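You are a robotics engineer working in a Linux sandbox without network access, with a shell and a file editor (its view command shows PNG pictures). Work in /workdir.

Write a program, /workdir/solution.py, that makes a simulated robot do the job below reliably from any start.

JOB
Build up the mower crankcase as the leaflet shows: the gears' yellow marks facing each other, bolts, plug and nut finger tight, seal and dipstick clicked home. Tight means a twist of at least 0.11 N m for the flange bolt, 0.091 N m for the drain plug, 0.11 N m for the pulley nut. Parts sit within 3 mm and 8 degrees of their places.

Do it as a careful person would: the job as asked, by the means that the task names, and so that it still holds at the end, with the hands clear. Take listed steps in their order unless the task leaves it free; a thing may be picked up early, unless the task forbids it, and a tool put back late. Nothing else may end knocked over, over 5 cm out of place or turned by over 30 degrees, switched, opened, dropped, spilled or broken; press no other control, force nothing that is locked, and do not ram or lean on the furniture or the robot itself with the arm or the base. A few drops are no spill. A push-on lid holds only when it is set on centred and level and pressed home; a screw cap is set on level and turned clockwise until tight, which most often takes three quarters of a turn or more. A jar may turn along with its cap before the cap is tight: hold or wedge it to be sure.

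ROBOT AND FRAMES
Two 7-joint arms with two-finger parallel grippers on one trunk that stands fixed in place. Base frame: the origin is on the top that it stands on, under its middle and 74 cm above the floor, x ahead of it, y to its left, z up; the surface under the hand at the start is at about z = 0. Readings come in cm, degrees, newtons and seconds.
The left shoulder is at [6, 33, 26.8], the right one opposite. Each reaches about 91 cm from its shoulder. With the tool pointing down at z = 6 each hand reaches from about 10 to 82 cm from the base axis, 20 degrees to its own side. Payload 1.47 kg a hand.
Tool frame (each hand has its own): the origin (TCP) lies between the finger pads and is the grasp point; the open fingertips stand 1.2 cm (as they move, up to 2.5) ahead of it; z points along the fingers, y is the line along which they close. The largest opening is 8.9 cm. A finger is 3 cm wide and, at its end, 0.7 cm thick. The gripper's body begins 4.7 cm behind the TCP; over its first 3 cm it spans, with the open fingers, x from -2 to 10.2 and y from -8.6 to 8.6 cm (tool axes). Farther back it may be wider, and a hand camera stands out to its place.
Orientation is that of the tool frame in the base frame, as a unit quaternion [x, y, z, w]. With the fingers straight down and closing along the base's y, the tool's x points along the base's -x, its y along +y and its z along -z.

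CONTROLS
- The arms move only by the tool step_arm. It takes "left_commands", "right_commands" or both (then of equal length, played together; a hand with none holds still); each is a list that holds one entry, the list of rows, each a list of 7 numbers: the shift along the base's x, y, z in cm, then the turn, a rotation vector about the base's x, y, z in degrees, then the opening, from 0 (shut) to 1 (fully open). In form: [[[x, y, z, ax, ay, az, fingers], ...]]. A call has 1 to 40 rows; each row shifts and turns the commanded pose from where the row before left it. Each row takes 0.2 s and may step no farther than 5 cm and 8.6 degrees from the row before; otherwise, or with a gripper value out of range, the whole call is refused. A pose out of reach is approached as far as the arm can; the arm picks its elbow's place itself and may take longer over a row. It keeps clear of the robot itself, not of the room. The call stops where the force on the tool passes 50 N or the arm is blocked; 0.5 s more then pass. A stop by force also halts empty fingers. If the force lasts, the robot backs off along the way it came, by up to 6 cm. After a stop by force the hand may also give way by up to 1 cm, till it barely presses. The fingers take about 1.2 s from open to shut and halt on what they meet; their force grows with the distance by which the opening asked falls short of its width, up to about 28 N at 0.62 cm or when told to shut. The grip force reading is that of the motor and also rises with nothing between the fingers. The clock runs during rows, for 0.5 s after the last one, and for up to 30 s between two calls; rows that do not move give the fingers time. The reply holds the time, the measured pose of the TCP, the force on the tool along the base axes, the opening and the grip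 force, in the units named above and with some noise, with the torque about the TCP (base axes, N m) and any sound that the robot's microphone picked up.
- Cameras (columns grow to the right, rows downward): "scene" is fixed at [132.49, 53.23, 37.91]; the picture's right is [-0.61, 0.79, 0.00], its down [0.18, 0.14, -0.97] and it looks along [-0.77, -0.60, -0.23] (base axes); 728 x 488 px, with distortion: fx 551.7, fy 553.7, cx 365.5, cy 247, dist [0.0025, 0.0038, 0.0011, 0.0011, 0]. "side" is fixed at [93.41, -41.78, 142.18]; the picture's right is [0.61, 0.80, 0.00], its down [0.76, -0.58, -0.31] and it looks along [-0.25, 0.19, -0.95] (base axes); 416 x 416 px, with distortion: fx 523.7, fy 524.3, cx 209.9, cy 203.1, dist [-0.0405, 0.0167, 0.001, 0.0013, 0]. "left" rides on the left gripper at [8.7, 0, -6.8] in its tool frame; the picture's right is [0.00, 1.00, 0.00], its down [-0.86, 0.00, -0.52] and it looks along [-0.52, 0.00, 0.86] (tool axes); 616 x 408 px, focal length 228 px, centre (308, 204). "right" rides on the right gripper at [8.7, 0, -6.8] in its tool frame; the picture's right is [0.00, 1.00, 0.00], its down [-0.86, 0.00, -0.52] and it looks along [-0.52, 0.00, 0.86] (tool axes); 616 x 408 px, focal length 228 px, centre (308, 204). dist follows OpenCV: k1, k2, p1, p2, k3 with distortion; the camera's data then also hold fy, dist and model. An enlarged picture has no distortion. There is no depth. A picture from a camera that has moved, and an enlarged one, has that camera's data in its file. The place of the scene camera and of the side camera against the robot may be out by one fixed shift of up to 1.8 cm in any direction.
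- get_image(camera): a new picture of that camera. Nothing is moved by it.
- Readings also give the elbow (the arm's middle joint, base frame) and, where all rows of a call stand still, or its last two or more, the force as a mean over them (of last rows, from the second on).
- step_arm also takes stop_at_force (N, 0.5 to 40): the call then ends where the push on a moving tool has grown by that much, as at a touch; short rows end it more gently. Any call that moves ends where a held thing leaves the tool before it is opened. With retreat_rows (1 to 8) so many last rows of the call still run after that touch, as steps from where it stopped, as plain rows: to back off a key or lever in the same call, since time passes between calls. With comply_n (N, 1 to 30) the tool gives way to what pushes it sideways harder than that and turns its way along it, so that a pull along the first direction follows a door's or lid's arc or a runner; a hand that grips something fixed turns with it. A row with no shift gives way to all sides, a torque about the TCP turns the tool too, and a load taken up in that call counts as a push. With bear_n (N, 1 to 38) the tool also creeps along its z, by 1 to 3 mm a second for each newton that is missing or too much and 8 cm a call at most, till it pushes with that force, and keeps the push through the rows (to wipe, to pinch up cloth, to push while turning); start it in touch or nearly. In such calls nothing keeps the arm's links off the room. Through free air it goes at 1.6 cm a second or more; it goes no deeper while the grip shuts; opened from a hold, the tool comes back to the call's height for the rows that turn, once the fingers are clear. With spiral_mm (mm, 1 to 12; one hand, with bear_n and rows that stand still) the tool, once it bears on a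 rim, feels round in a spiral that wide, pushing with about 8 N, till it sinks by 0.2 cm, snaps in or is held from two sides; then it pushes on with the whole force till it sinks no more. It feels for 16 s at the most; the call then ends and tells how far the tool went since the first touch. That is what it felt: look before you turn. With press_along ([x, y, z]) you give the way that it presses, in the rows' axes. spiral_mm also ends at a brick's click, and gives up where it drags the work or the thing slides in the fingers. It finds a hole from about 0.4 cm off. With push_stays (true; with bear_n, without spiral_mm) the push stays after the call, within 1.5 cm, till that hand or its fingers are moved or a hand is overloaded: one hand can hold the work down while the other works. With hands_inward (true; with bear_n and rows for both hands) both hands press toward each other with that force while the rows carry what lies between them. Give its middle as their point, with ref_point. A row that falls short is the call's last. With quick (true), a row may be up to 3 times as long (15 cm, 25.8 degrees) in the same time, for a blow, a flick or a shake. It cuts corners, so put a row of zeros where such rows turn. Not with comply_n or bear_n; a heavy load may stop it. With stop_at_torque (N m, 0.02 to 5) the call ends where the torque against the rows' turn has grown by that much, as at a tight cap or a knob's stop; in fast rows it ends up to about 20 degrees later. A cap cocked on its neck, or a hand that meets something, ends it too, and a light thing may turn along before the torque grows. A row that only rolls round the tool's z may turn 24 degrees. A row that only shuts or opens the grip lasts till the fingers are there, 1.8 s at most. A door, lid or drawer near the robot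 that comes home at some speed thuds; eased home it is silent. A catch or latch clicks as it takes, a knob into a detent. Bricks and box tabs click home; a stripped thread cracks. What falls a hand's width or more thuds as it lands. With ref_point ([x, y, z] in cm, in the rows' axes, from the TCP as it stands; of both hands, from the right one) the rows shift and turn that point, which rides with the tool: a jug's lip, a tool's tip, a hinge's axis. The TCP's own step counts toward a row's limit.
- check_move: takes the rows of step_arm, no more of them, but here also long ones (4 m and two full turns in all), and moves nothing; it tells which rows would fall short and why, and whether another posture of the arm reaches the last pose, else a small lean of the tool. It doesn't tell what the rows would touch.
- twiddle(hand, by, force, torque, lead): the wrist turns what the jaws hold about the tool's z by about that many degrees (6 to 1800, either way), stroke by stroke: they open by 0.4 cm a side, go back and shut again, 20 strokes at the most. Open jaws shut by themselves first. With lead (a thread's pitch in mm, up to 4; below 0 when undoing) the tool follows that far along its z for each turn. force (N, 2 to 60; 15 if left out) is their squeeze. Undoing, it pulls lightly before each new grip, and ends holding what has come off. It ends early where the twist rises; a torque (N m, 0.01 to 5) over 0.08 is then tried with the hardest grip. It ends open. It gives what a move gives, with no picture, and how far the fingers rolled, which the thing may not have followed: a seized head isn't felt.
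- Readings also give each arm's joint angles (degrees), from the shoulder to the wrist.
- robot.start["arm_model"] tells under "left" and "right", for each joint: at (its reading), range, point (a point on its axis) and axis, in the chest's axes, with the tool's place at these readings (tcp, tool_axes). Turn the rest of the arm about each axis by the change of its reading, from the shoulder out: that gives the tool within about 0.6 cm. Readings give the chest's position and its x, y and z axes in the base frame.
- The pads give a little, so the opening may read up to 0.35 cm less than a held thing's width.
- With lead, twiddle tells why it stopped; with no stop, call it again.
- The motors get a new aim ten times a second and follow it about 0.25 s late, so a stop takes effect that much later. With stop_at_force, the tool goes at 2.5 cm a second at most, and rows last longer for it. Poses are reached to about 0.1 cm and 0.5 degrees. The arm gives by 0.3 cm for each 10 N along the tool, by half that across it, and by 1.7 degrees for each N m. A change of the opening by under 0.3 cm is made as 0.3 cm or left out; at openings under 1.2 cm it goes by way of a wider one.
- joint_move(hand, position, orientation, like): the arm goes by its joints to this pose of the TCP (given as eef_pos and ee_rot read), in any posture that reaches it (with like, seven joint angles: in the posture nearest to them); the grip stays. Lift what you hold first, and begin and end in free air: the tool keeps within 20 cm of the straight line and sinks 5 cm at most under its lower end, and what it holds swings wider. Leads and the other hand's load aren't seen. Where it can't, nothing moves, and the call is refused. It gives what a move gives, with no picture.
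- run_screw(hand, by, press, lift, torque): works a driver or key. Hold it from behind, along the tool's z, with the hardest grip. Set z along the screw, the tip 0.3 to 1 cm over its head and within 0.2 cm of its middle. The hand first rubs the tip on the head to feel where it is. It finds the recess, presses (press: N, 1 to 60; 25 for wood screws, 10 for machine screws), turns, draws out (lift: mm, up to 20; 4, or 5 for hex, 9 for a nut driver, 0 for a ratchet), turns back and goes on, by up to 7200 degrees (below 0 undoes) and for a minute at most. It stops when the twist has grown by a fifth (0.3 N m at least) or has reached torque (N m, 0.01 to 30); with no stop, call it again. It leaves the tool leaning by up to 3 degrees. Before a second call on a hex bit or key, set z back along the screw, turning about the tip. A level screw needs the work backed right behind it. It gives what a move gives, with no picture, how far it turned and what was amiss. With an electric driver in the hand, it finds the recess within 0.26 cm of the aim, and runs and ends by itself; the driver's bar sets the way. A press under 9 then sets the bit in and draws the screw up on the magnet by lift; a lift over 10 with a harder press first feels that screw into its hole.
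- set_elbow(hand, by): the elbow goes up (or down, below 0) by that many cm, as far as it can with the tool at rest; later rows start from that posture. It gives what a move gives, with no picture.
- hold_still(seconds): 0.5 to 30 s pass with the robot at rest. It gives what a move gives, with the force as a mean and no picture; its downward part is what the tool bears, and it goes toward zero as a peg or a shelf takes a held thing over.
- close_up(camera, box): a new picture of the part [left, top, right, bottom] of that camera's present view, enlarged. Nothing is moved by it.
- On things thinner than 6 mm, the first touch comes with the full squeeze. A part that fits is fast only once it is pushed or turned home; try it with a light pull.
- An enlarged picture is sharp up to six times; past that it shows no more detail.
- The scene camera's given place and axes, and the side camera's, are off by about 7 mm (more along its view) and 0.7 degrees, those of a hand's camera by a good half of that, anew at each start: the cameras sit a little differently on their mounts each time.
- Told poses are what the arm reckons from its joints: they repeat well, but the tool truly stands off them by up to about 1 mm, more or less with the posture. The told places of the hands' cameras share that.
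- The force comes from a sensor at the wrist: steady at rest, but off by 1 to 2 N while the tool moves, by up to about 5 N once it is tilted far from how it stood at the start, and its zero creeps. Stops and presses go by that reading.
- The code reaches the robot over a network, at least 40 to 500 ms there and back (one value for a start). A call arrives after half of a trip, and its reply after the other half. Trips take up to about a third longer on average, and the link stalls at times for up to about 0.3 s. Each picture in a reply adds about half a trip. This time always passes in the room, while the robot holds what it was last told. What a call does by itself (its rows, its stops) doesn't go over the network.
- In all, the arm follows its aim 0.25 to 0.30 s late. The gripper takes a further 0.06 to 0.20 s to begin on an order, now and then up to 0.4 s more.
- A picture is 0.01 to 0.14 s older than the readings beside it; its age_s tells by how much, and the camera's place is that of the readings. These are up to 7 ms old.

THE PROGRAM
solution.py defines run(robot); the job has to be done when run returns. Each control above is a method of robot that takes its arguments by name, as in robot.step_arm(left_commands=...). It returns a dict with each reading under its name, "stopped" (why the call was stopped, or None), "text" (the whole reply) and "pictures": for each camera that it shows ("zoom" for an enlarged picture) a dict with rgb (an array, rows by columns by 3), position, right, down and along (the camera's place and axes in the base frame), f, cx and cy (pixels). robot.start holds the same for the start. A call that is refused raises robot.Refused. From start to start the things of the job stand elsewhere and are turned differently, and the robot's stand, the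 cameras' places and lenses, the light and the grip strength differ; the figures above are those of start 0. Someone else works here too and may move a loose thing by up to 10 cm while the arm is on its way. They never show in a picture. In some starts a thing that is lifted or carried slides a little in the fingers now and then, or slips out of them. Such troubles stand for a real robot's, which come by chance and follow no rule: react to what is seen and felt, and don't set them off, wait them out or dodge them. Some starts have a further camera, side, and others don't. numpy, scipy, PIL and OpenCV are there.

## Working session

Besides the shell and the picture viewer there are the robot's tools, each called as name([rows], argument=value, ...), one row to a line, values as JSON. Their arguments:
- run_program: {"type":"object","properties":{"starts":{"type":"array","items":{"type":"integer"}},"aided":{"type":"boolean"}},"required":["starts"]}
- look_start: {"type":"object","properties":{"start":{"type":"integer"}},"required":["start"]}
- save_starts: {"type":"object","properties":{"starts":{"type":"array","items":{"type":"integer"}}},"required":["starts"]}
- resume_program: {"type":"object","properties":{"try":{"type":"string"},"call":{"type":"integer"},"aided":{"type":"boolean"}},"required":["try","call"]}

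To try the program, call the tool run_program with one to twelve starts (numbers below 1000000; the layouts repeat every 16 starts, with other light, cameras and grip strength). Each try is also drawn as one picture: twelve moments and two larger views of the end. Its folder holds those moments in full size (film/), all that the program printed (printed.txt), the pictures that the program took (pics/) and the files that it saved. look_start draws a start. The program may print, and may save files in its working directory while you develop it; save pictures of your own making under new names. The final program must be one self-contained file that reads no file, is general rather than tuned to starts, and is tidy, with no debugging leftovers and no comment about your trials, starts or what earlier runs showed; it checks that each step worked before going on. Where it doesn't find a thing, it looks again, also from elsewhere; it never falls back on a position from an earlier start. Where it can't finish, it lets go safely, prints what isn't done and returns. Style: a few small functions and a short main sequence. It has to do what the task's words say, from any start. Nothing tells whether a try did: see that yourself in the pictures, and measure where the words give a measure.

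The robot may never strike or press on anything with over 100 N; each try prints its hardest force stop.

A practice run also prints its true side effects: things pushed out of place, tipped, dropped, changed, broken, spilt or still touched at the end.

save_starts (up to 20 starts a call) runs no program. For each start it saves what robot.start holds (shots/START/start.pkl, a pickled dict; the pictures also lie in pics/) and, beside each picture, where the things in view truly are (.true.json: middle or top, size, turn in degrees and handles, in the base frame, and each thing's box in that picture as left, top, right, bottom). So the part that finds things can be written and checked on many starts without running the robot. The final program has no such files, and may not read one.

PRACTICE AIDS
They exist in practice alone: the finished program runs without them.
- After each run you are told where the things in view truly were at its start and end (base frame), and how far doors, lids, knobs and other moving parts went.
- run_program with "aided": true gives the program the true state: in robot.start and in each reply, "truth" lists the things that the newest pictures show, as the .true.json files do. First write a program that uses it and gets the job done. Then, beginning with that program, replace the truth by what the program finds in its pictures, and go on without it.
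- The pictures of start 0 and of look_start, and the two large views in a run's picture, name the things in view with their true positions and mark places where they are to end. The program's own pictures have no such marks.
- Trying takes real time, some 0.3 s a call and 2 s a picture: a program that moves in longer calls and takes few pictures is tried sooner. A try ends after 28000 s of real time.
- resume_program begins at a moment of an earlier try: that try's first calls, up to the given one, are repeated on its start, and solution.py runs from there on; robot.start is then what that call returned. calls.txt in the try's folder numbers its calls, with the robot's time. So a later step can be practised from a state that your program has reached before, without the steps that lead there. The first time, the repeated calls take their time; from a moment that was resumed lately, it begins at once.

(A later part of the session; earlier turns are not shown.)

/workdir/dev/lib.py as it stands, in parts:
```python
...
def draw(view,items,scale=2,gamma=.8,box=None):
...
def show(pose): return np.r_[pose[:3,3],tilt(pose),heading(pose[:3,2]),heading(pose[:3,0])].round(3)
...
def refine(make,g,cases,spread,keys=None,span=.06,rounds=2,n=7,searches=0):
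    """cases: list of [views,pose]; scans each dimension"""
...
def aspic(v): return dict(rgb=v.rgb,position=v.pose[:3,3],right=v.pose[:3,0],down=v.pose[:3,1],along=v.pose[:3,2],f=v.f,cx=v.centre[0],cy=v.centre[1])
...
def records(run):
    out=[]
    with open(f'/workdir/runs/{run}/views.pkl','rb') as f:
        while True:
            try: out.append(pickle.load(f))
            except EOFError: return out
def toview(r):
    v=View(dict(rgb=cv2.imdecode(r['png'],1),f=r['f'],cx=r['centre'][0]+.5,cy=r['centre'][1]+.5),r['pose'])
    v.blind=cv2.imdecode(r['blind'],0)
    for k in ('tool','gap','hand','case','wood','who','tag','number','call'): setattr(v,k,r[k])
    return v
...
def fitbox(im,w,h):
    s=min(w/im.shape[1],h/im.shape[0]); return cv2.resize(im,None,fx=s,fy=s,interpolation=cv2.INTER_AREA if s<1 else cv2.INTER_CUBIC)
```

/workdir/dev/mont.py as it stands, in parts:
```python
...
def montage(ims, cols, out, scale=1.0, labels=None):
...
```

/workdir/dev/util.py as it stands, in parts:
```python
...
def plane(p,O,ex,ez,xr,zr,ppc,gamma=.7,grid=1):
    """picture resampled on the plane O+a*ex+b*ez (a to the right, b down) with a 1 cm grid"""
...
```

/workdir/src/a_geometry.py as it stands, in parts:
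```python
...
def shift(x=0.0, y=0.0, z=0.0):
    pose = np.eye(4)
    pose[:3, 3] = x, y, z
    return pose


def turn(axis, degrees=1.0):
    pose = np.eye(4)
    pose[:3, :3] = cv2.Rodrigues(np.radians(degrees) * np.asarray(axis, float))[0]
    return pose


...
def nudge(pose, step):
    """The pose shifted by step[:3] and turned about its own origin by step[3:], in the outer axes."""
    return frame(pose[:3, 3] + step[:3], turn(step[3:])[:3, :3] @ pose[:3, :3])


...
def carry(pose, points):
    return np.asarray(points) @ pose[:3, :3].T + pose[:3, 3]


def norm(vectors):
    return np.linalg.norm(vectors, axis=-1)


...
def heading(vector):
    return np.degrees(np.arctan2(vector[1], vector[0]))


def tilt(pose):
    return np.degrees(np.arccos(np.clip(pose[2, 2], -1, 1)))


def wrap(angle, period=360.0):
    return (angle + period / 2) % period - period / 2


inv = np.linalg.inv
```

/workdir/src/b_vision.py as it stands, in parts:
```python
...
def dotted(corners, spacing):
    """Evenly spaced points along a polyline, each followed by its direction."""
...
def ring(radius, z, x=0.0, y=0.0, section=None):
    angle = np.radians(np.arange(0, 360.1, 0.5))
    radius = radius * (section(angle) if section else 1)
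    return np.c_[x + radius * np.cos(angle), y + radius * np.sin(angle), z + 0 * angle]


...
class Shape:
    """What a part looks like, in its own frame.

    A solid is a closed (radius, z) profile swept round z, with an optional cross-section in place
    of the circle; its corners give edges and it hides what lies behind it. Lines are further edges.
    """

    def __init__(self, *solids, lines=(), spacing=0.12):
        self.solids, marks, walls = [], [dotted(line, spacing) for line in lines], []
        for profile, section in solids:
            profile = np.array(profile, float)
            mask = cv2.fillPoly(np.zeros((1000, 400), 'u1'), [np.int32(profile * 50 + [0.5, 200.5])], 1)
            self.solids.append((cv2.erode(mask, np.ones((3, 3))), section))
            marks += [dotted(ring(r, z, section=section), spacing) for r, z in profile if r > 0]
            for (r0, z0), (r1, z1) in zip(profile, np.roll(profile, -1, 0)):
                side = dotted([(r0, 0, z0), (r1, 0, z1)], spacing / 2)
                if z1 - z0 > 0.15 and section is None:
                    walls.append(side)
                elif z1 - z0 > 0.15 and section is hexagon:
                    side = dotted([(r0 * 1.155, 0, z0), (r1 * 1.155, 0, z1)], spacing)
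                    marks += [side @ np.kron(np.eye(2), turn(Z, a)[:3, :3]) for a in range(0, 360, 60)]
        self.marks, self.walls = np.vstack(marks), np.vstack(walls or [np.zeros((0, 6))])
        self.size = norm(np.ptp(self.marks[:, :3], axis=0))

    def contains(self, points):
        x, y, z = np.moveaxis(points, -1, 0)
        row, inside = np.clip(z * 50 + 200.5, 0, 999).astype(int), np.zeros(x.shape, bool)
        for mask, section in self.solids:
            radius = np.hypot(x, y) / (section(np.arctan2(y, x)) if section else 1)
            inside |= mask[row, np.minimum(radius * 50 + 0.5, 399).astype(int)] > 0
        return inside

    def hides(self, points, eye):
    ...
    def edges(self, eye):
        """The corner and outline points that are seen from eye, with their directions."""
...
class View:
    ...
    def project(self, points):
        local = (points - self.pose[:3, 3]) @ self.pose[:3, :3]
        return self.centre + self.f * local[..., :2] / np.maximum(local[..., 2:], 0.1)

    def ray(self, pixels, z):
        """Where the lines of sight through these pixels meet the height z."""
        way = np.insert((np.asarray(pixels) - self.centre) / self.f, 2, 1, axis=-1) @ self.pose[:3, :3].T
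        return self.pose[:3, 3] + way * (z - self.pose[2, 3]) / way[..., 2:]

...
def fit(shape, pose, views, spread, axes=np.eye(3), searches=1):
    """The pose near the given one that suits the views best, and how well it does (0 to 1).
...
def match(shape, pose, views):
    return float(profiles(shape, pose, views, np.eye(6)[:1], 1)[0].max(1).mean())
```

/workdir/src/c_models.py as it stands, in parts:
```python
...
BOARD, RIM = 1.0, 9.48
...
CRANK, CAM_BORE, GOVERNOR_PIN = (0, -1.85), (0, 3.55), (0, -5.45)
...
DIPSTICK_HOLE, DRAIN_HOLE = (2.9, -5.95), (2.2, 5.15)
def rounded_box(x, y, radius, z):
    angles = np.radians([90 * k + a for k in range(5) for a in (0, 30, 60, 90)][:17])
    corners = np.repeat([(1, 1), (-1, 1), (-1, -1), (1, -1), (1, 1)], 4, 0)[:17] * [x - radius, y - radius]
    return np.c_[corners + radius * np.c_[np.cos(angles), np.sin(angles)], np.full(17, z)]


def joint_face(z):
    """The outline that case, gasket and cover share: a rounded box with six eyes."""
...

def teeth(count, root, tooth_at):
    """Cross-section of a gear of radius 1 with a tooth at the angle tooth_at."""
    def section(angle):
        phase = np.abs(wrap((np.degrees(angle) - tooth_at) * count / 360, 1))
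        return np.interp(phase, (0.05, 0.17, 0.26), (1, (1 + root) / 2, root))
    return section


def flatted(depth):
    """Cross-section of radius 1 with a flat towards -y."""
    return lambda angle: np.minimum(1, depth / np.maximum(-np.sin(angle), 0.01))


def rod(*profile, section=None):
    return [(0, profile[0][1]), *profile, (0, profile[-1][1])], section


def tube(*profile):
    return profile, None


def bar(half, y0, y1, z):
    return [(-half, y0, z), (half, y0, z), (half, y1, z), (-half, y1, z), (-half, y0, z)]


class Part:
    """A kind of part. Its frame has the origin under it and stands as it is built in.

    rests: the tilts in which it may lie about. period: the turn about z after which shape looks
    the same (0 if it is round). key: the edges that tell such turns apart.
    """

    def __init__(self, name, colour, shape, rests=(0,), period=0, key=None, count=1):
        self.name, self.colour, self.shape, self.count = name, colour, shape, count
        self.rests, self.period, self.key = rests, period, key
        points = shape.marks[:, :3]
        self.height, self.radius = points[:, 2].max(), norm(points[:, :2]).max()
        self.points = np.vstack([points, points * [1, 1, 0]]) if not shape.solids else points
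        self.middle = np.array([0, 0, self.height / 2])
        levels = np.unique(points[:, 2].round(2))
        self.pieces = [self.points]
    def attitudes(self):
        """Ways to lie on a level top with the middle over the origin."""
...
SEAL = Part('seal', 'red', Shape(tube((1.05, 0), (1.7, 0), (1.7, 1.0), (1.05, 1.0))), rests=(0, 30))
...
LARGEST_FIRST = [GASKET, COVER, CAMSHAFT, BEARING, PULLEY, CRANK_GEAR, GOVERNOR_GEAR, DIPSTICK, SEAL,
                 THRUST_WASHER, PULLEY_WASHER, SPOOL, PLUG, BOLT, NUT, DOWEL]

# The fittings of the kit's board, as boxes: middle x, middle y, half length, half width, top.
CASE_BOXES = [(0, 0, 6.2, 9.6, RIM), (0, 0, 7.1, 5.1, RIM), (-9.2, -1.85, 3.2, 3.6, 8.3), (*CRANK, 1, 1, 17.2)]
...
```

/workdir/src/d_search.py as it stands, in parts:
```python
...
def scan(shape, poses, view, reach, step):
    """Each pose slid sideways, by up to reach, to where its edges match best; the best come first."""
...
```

View /tmp/m.png

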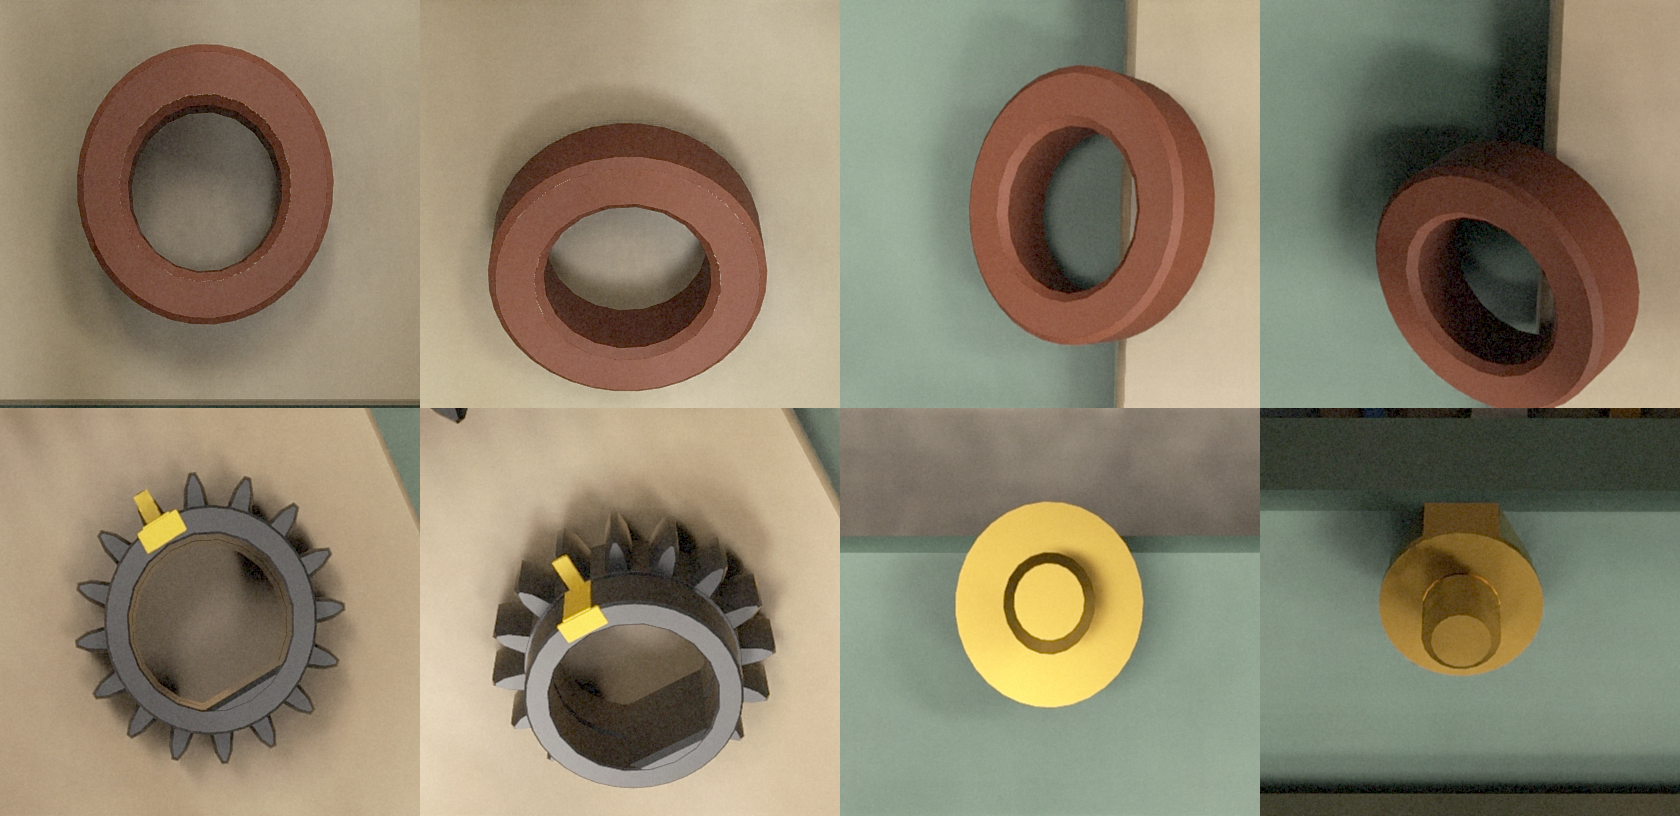

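```bash
cd /workdir; cat > /tmp/a.py <<'E'
import sys; sys.path.insert(0,'/workdir/dev')
import os; os.environ['OMP_NUM_THREADS']=os.environ['OPENBLAS_NUM_THREADS']='1'
from lib import *
cv2.setNumThreads(1)
R0={r['number']:r for r in records('008_start0') if r['kind']=='view'}
R4={r['number']:r for r in records('008_start4') if r['kind']=='view'}
for r in R4.values():
    if r['hand']=='left': r['pose']=r['tool']@nudge(inv(r['tool'])@r['pose'],np.r_[0,0,0,0,0,0]); m=inv(r['tool'])@r['pose']; r['pose']=r['tool']@turn(Z,-.95)@m
P={p.name:p for p in LARGEST_FIRST}
def case(R,n,p,floor,rests,spread=(.3,.3,.2,5,5,5),shape=None):
    V=[toview(R[n]),toview(R[n+1])]; shape=shape or p.shape
    c=V[0].ray(np.array([308,204.]),floor+p.height/2)
    old=p.rests; p.rests=rests
    poses=[shift(c[0],c[1],floor)@a@turn(Z,r) for a in p.attitudes() for r in ((0,20,40) if p.period==60 and 45<tilt(a)<135 else (0,))]; p.rests=old
    best=max((fit(shape,q,V,spread,searches=2) for q in scan(shape,poses,V[0],2,.08)[:5]),key=lambda e:e[1])
    return [V,best[0]]
def tooth(count,at,g):
    def section(angle):
        phase=np.abs(wrap((np.degrees(angle)-at)*count/360,1))
        return np.interp(phase,(g['p0'],g['p1'],g['p2']),(1,(1+g['root'])/2,g['root']))
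    return section
M={}
M['dipstick']=(lambda g:Shape(rod((.11,0),(g['r'],.1),(g['r'],g['a']),(.34,g['a']),(g['n'],g['a']+.14),(g['n'],g['b']),(g['R'],g['b']),(g['R'],g['c']),(g['R2'],g['h'])),spacing=.06),
  dict(r=.2,a=3.35,n=.47,b=4.07,R=1.0,c=5.75,R2=.85,h=5.9),[(R0,30,1,(90,)),(R4,30,1,(90,))])
M['drain plug']=(lambda g:Shape(rod((g['r0'],0),(g['r'],.12),(g['r'],g['a']),(g['R'],g['a']),(g['R'],g['b'])),rod((g['f'],g['b']),(g['f'],g['h']),section=hexagon),spacing=.06),
  dict(r0=.38,r=.48,a=.88,R=1.0,b=1.0,f=.8,h=2.08),[(R0,20,1,(0,)),(R4,18,0,(180,))])
M['nut']=(lambda g:Shape(rod((g['f'],0),(g['f'],g['h']),section=hexagon),lines=[ring(g['r'],g['h']),ring(g['r2'],g['h2'])],spacing=.05),dict(f=.83,h=1.1,r=.6,r2=.53,h2=1.02),[(R0,14,1,(0,)),(R4,16,1,(0,))])
M['seal']=(lambda g:Shape(tube((g['r'],g['c']),(g['r']+g['c'],0),(g['R']-g['c'],0),(g['R'],g['c']),(g['R'],g['h']-g['c']),(g['R']-g['c'],g['h']),(g['r']+g['c'],g['h']),(g['r'],g['h']-g['c'])),spacing=.08),dict(r=.96,R=1.7,c=.09,h=.95),[(R0,18,1,(0,)),(R4,14,0,(30,))])
M['crank gear']=(lambda g:Shape(rod((g['R'],0),(g['R'],g['t']),section=tooth(16,90,g)),rod((g['hub'],g['t']),(g['hub'],g['h'])),lines=[ring(g['r'],g['h'])],spacing=.06),dict(R=2.02,t=.95,hub=1.45,h=1.8,r=1.16,p0=.05,p1=.17,p2=.26,root=.75),[(R0,48,1,(0,)),(R4,52,1,(0,))])
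M['camshaft']=(lambda g:Shape(rod((g['R'],g['t0']),(g['R'],g['t']),section=tooth(32,95.625,g)),rod((g['r'],g['t']),(g['r'],g['c']),(g['r2'],6)),lines=[ring(g['a'],g['t']),ring(g['b'],g['t'])],spacing=.1),dict(R=3.8,t0=2.65,t=3.62,r=.7,c=5.8,r2=.52,a=2.9,b=1.12,p0=.05,p1=.17,p2=.26,root=.87),[(R0,44,1,(0,)),(R4,46,1,(0,))])
M['governor gear']=(lambda g:Shape(rod((g['R'],0),(g['R'],g['t']),section=tooth(16,101.25,g)),rod((g['hub'],g['t']),(g['hub'],g['h'])),lines=[ring(g['a'],g['h']),ring(g['r'],g['h'])],spacing=.06),dict(R=1.97,t=.9,hub=1.25,h=1.38,a=.85,r=.33,p0=.05,p1=.17,p2=.26,root=.76),[(R0,38,1,(0,)),(R4,40,1,(0,))])
M['bearing']=(lambda g:Shape(tube((g['r'],0),(g['R'],0),(g['R'],g['c']),(g['R2'],1.2),(g['r2'],1.2),(g['r'],g['c2'])),lines=[ring(g['a'],1.2),ring(g['b'],1.2)]),dict(r=.98,R=2.,c=1.14,R2=1.93,r2=1.04,c2=1.13,a=1.66,b=1.27),[(R0,50,1,(0,)),(R4,50,1,(0,))])
def one(name):
    make,g,L=M[name]; p=P[name]
    C=[case(R,n,p,f,rests,shape=make(g)) for R,n,f,rests in L]
    refine(make,g,C,(.1,.1,.1,2,2,2),[k for k in g if k not in('p0','p1','p2','root')],span=.09,rounds=3)
    if 'root' in g:
        refine(make,g,C,(.1,.1,.1,2,2,2),['p0','p1','p2','root'],span=.045,rounds=2); refine(make,g,C,(.1,.1,.1,2,2,2),['R','t'],span=.06,rounds=1)
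    S=make(g); ims=[]
    for V,T in C:
        for v in V:
            u=v.project(carry(T,S.marks[:,:3])); ims.append(fitbox(draw(v,[(S,T)],1,.6,box=(*(u.min(0)-15),*(u.max(0)+15))),230,230))
    return f"{name} {g} "+' '.join(f'{show(T)[2:4]} {match(S,T,V):.2f}' for V,T in C),ims
from multiprocessing import Pool
ims=[]
for l,im in Pool(2).imap(one,list(M)): print(l); ims+=im
montage(ims,8,'/tmp/m.png')
E
time python3 /tmp/a.py
```

```text
dipstick {'r': 0.198, 'a': 3.376, 'n': 0.468, 'b': 4.085, 'R': 1.002, 'c': 5.72, 'R2': 0.684, 'h': 5.811} [ 2.125 91.726] 0.73 [ 2.02  89.878] 0.68
drain plug {'r0': 0.354, 'r': 0.469, 'a': 0.88, 'R': 1.004, 'b': 1.004, 'f': 0.806, 'h': 2.077} [0.992 0.263] 0.76 [  2.17  179.381] 0.77
nut {'f': 0.817, 'h': 1.082, 'r': 0.612, 'r2': 0.611, 'h2': 1.1} [1.058 2.751] 0.73 [1.049 1.552] 0.73
seal {'r': 0.977, 'R': 1.685, 'c': 0.084, 'h': 0.947} [ 0.799 10.497] 0.53 [ 0.792 37.505] 0.53
crank gear {'R': 1.952, 't': 0.985, 'hub': 1.449, 'h': 1.812, 'r': 1.162, 'p0': 0.032, 'p1': 0.146, 'p2': 0.214, 'root': 0.78} [0.998 0.264] 0.72 [0.993 0.232] 0.76
camshaft {'R': 3.794, 't0': 2.699, 't': 3.612, 'r': 0.695, 'c': 5.702, 'r2': 0.525, 'a': 2.895, 'b': 1.099, 'p0': 0.038, 'p1': 0.192, 'p2': 0.257, 'root': 0.874} [1.114 0.558] 0.81 [1.102 0.229] 0.81
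governor gear {'R': 1.971, 't': 0.89, 'hub': 1.205, 'h': 1.342, 'a': 0.839, 'r': 0.335, 'p0': 0.022, 'p1': 0.188, 'p2': 0.259, 'root': 0.766} [1.023 0.968] 0.81 [1.076 0.638] 0.80
bearing {'r': 0.975, 'R': 1.983, 'c': 1.088, 'R2': 1.918, 'r2': 1.025, 'c2': 1.061, 'a': 1.672, 'b': 1.272} [1.064 0.281] 0.76 [0.992 0.507] 0.75
real	0m15.656s
user	0m28.783s
sys	0m0.574s
```

View /tmp/m.png

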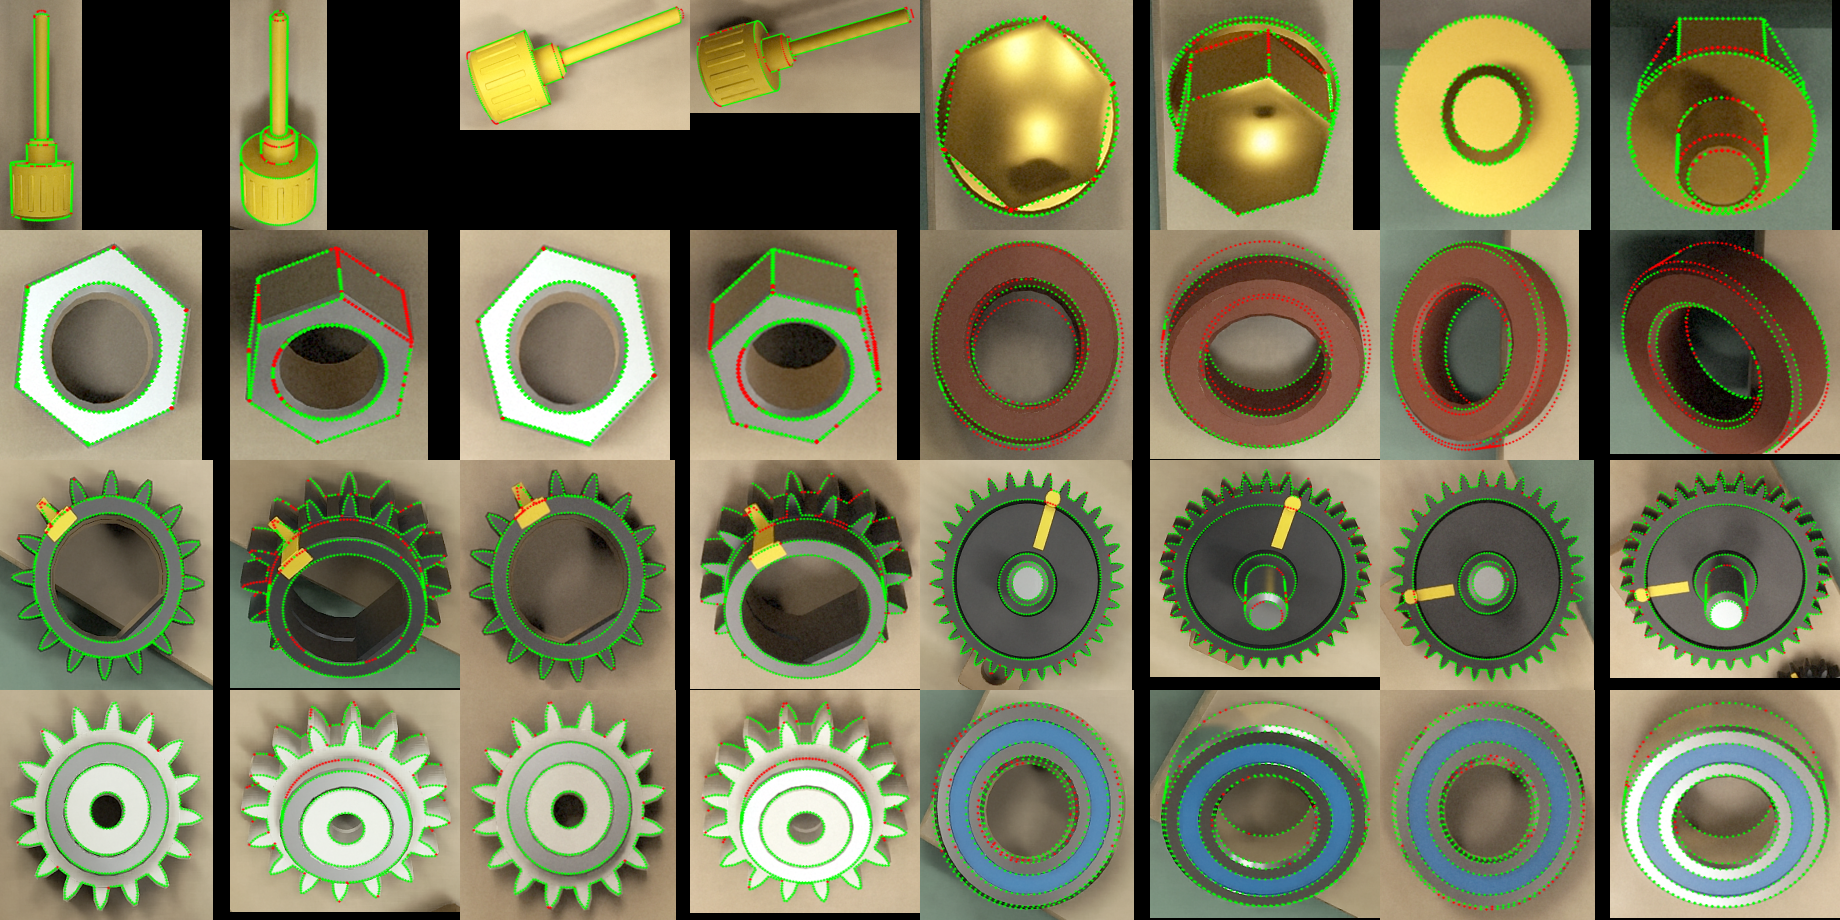

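```bash
cd /workdir; cat > /tmp/b.py <<'E'
exec(open('/tmp/a.py').read().split('def one')[0])
make=M['seal'][0]
V=[toview(R0[18]),toview(R0[19])]; V2=[toview(R4[14]),toview(R4[15])]
T2=case(R4,14,SEAL,0,(30,),shape=make(dict(r=1.02,R=1.7,c=.09,h=.8)))[1]
for h in (.6,.7,.8,.9):
  for R_,r in ((1.6,.96),(1.7,1.0),(1.7,1.03)):
    S=make(dict(r=r,R=R_,c=.09,h=h))
    T,s=max((fit(S,shift(57.9,28.2,1),V,(.2,.2,.2,0,0,0),searches=2) for _ in range(2)),key=lambda e:e[1])
    Tb,s2=max((fit(S,T2,V2,(.2,.2,.2,5,5,5),searches=2) for _ in range(2)),key=lambda e:e[1])
    print(h,R_,r,show(T)[:3],round(s,2),show(Tb)[:4],round(s2,2))
E
python3 /tmp/b.py
```

```text
0.6 1.6 0.96 [57.872 28.228  1.456] 0.69 [59.528 46.425  1.187 34.603] 0.61
0.6 1.7 1.0 [57.881 28.191  0.641] 0.52 [59.459 46.405  1.058 37.813] 0.47
0.6 1.7 1.03 [57.882 28.188  0.602] 0.52 [59.468 46.416  0.986 38.058] 0.47
0.7 1.6 0.96 [57.872 28.229  1.356] 0.7 [59.528 46.369  1.104 34.596] 0.62
0.7 1.7 1.0 [57.882 28.192  0.54 ] 0.52 [59.517 46.347  1.046 39.141] 0.47
0.7 1.7 1.03 [57.882 28.19   0.521] 0.52 [59.467 46.355  0.903 38.   ] 0.47
0.8 1.6 0.96 [57.873 28.229  1.256] 0.7 [59.528 46.311  1.023 34.633] 0.62
0.8 1.7 1.0 [57.882 28.234  1.13 ] 0.49 [59.522 46.287  0.878 38.373] 0.48
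0.8 1.7 1.03 [57.882 28.188  0.396] 0.53 [59.532 46.279  0.904 38.41 ] 0.48
0.9 1.6 0.96 [57.874 28.228  1.155] 0.73 [59.527 46.254  0.941 34.648] 0.65
0.9 1.7 1.0 [57.884 28.232  0.997] 0.5 [59.518 46.222  0.842 38.992] 0.52
0.9 1.7 1.03 [57.882 28.189  0.295] 0.53 [59.462 46.233  0.734 37.836] 0.51
```

```bash
cd /workdir; cat > /tmp/b.py <<'E'
exec(open('/tmp/a.py').read().split('def one')[0])
make=lambda g:Shape(tube((g['r'],g['c0']),(g['r']+.09,0),(g['R']-.09,0),(g['R'],g['c1']),(g['R'],g['h']-g['c']),(g['R2'],g['h']),(g['r2'],g['h']),(g['r'],g['h']-g['c2'])),spacing=.08)
V=[toview(R0[18]),toview(R0[19])]; V2=[toview(R4[14]),toview(R4[15])]
g=dict(r=.96,R=1.6,R2=1.52,r2=1.05,c=.09,c2=.09,c0=.1,c1=.1,h=1.0)
T2=case(R4,14,SEAL,0,(30,),shape=make(g))[1]
C=[[V,fit(make(g),shift(57.87,28.23,1.05),V,(.05,.05,.05,0,0,0))[0]],[V2,T2]]
refine(make,g,C,(.05,.05,.05,1,1,1),span=.06,rounds=3)
S=make(g); ims=[]
print(g,[(show(T),match(S,T,V)) for V,T in C])
for V,T in C:
    for v in V:
        u=v.project(carry(T,S.marks[:,:3])); ims.append(fitbox(draw(v,[(S,T)],1,.6,box=(*(u.min(0)-15),*(u.max(0)+15))),350,350))
montage(ims,4,'/tmp/m.png')
E
python3 /tmp/b.py
```

```text
{'r': 0.958, 'R': 1.598, 'R2': 1.507, 'r2': 1.059, 'c': 0.091, 'c2': 0.103, 'c0': 0.106, 'c1': 0.098, 'h': 1.009} [(array([ 57.875,  28.225,   1.056,   0.303, 117.252,  -0.   ]), 0.7639614343643188), (array([59.527, 46.195,  0.854, 34.627, 89.843, 89.317]), 0.7209681868553162)]
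```

View /tmp/m.png

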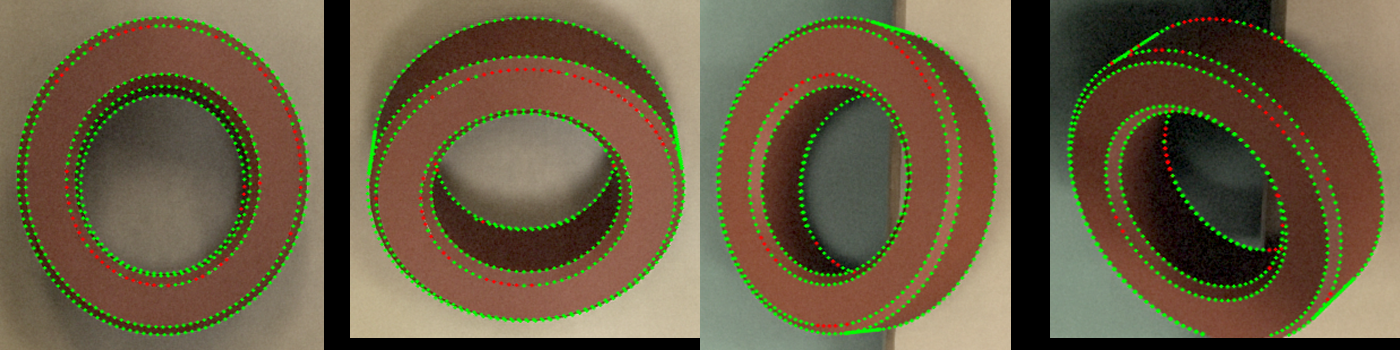

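```bash
cd /workdir; python3 - <<'E'
s=open('/workdir/src/b_vision.py').read()
s=s.replace('''    of the circle; its corners give edges and it hides what lies behind it. Lines are further edges.
    """

    def __init__(self, *solids, lines=(), spacing=0.12):
        self.solids, marks, walls = [], [dotted(line, spacing) for line in lines], []
''','''    of the circle; its corners give edges and it hides what lies behind it, except along the bore.
    Lines are further edges. Pieces are convex point sets that together enclose the solids.
    """

    def __init__(self, *solids, lines=(), bore=0.0, spacing=0.12):
        self.solids, self.pieces, self.bore = [], [], bore
        marks, walls = [dotted(line, spacing) for line in lines], []
''')
s=s.replace('''                side = dotted([(r0, 0, z0), (r1, 0, z1)], spacing / 2)
''','''                side = dotted([(r0, 0, z0), (r1, 0, z1)], spacing / 2)
                if z1 > z0:
                    self.pieces.append(np.vstack([ring(r, z, section=section)[::15] for r, z in ((r0, z0), (r1, z1))]))
''')
s=s.replace('''.astype(int)] > 0
        return inside
''','''.astype(int)] > 0
        return inside & (np.hypot(x, y) >= self.bore)
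''')
open('/workdir/src/b_vision.py','w').write(s)

s=open('/workdir/src/c_models.py').read()
a=s.index('def teeth'); b=s.index('# The fittings')
s=s[:a]+'''def teeth(count, root, tooth_at):
    """Cross-section of a gear of radius 1 with a tooth at the angle tooth_at."""
    def section(angle):
        phase = np.abs(wrap((np.degrees(angle) - tooth_at) * count / 360, 1))
        return np.interp(phase, (0.035, 0.175, 0.25), (1, (1 + root) / 2, root))
    return section


def rod(*profile, section=None):
    return [(0, profile[0][1]), *profile, (0, profile[-1][1])], section


def tube(*profile):
    return profile, None


class Part:
    """A kind of part. Its frame has the origin under it and stands as it is built in.

    rests: the tilts in which it may lie about. period: the turn about z after which its shape looks
    the same (0 if it is round). mark: a spot of yellow paint. flat: the edge of a D-shaped hole.
    """

    def __init__(self, name, colour, shape, rests=(0,), period=0, count=1, mark=None, flat=None, pieces=None):
        self.name, self.colour, self.shape, self.count = name, colour, shape, count
        self.rests, self.period, self.mark, self.flat = rests, period, mark, flat
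        self.pieces = pieces or shape.pieces
        self.points = np.vstack(self.pieces)
        self.height, self.radius = self.points[:, 2].max(), norm(self.points[:, :2]).max()
        self.middle = np.array([0, 0, self.height / 2])

    def attitudes(self, rest):
        """Ways to lie on a level top at this tilt, with the middle over the origin."""
        upright = rest % 180 == 0
        step = np.clip(30 / self.radius, 4, 20) if upright else 15
        for angle in np.arange(0, max(self.period, 1) if upright else 360, step):
            pose = turn(Z, angle) @ turn(Y, rest) @ shift(*-self.middle)
            yield shift(z=-carry(pose, self.points)[:, 2].min()) @ pose


def slab(lines, bottom=0.0):
    points = np.vstack([dotted(line, 0.7)[:, :3] for line in lines])
    return np.vstack([points, points * [1, 1, 0] + bottom * Z])


CASE = Shape(lines=[*joint_face(RIM), rounded_box(4.7, 8.05, 2.15, RIM)], spacing=0.2)
CRANK_GEAR = Part('crank gear', 'grey', Shape(
    rod((1.97, 0), (1.97, 0.98), section=teeth(16, 0.77, 90)), rod((1.45, 0.98), (1.45, 1.8)),
    lines=[ring(1.16, 1.8)], bore=1.08), period=22.5, mark=(0, 1.3, 1.85))
CAMSHAFT = Part('camshaft', 'grey', Shape(
    rod((3.8, 2.7), (3.8, 3.62), section=teeth(32, 0.875, 95.625)),
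    rod((0.7, 3.62), (0.7, 5.72), (0.52, 6.0)), rod((0.52, 0), (0.7, 0.28), (0.7, 2.7)),
    lines=[ring(2.9, 3.62), ring(1.1, 3.62)], spacing=0.15), period=11.25, mark=(0, -2.2, 3.62))
GOVERNOR_GEAR = Part('governor gear', 'grey', Shape(
    rod((1.97, 0), (1.97, 0.92), section=teeth(16, 0.77, 101.25)), rod((1.22, 0.92), (1.22, 1.37)),
    lines=[ring(0.84, 1.39), ring(0.335, 1.39)]), period=22.5)
SPOOL = Part('governor spool', 'red', Shape(
    rod((0.9, 0), (0.9, 0.15), (0.62, 0.15), (0.62, 1.68), (0.52, 1.8)), spacing=0.08), rests=(0, 99, 180))
THRUST_WASHER = Part('thrust washer', 'orange', Shape(tube((0.98, 0), (1.7, 0), (1.7, 0.19), (0.98, 0.19))))
BEARING = Part('bearing', 'blue', Shape(
    tube((0.98, 0), (2.0, 0), (2.0, 1.1), (1.92, 1.2), (1.03, 1.2), (0.98, 1.1)),
    lines=[ring(1.67, 1.2), ring(1.27, 1.2)]))
DOWEL = Part('dowel', 'grey', Shape(
    rod((0.37, 0), (0.5, 0.14), (0.5, 2.26), (0.37, 2.4)), spacing=0.08), rests=(0, 90), count=2)
GASKET = Part('gasket', 'green', Shape(
    lines=[*joint_face(0.2), rounded_box(4.7, 8.05, 2.15, 0.2)], spacing=0.2),
    period=180, pieces=[slab(joint_face(0.2))])
BOSSES = [ring(2.2, 3.1, *CRANK), ring(0.85, 2.1, *DIPSTICK_HOLE), ring(0.93, 2.35, *DRAIN_HOLE)]
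COVER = Part('cover', 'grey', Shape(lines=[
    *joint_face(1.6), *BOSSES, ring(1.74, 3.1, *CRANK), ring(0.54, 2.1, *DIPSTICK_HOLE),
    ring(0.57, 2.35, *DRAIN_HOLE)], spacing=0.2),
    period=360, pieces=[slab(joint_face(1.6)), *(slab([boss], 1.6) for boss in BOSSES)])
BOLT = Part('bolt', 'grey', Shape(
    rod((0.3, 0), (0.38, 0.1), (0.38, 2.58), (0.9, 2.58), (0.9, 2.71)),
    rod((0.652, 2.71), (0.652, 3.61), (0.575, 3.7), section=hexagon), spacing=0.1),
    rests=(0, 78, 180), period=60, count=4)
SEAL = Part('seal', 'red', Shape(tube(
    (0.96, 0.1), (1.06, 0), (1.5, 0), (1.6, 0.1), (1.6, 0.9), (1.5, 1.0), (1.06, 1.0), (0.96, 0.9))), rests=(0, 35))
DIPSTICK = Part('dipstick', 'yellow', Shape(rod(
    (0.11, 0), (0.2, 0.1), (0.2, 3.33), (0.34, 3.33), (0.47, 3.47), (0.47, 4.04), (1.0, 4.04), (1.0, 5.67),
    (0.8, 5.8)), spacing=0.1), rests=(0, 90))
PLUG = Part('drain plug', 'yellow', Shape(
    rod((0.355, 0), (0.47, 0.12), (0.47, 0.9), (1.0, 0.9), (1.0, 1.02)),
    rod((0.8, 1.02), (0.8, 2.1), section=hexagon), spacing=0.1), rests=(0, 98, 180), period=60)
PULLEY = Part('pulley', 'grey', Shape(
    rod((2.7, 0), (2.7, 0.18), (1.9, 0.8), (1.9, 1.2), (2.7, 1.82), (2.7, 2.0)), lines=[ring(0.85, 2.0)], bore=0.8),
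    flat=Shape(lines=[[(-0.55, -0.64, 2.0), (0.55, -0.64, 2.0)]], spacing=0.03))
PULLEY_WASHER = Part('pulley washer', 'grey', Shape(tube((0.57, 0), (1.48, 0), (1.48, 0.3), (0.57, 0.3))))
NUT = Part('nut', 'grey', Shape(
    rod((0.82, 0), (0.82, 1.1), section=hexagon), lines=[ring(0.61, 1.1), ring(0.61, 0)], bore=0.53, spacing=0.08),
    rests=(0, 30, 90), period=60)
LARGE = [GASKET, COVER, CAMSHAFT, BEARING, PULLEY, CRANK_GEAR, GOVERNOR_GEAR, DIPSTICK, SEAL, THRUST_WASHER,
         PULLEY_WASHER]
SMALL = [SPOOL, PLUG, BOLT, NUT, DOWEL]

'''+s[b:]
open('/workdir/src/c_models.py','w').write(s)
E
cat > /tmp/a.py <<'E'
import sys; sys.path.insert(0,'/workdir/dev')
from lib import *
R0={r['number']:r for r in records('008_start0') if r['kind']=='view'}
R4={r['number']:r for r in records('008_start4') if r['kind']=='view'}
ims=[]
for R,n,p in ((R0,24,PULLEY),(R4,24,PULLEY),(R4,52,CRANK_GEAR),(R0,16,COVER)):
    V=[toview(R[n]),toview(R[n+1])]
    t=R[n]['tag'][1]
    T,s=max((fit(p.shape,shift(t[0,3],t[1,3],1)@turn(Z,heading(t[:3,0])+a),V[:1],(.3,.3,.1,0,0,3),searches=2) for a in (0,7,14)),key=lambda e:e[1])
    print(show(T),s)
    if p is COVER:
        for v in V: ims.append(plane(aspic(v),carry(T,[0,-1.85,3.1]),T[:3,0],T[:3,1],(-5,5),(-5,5),40,1.5,1))
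        continue
    for v in V: ims.append(plane(aspic(v),carry(T,[0,0,p.height]),X,Y,(-1.6,1.6),(-1.6,1.6),125,.5,.5))
montage(ims,4,'/tmp/m.png')
E
python3 /tmp/a.py
```

```text
[ 42.474  10.805   1.054   0.      0.    -55.876] 0.7378578782081604
[55.327 29.846  1.03   0.     0.    -7.867] 0.7368581891059875
[ 62.024 -29.573   0.968   0.      0.     43.985] 0.7739836573600769
[  42.965   28.834    1.092    0.       0.    -175.401] 0.8443552851676941
```

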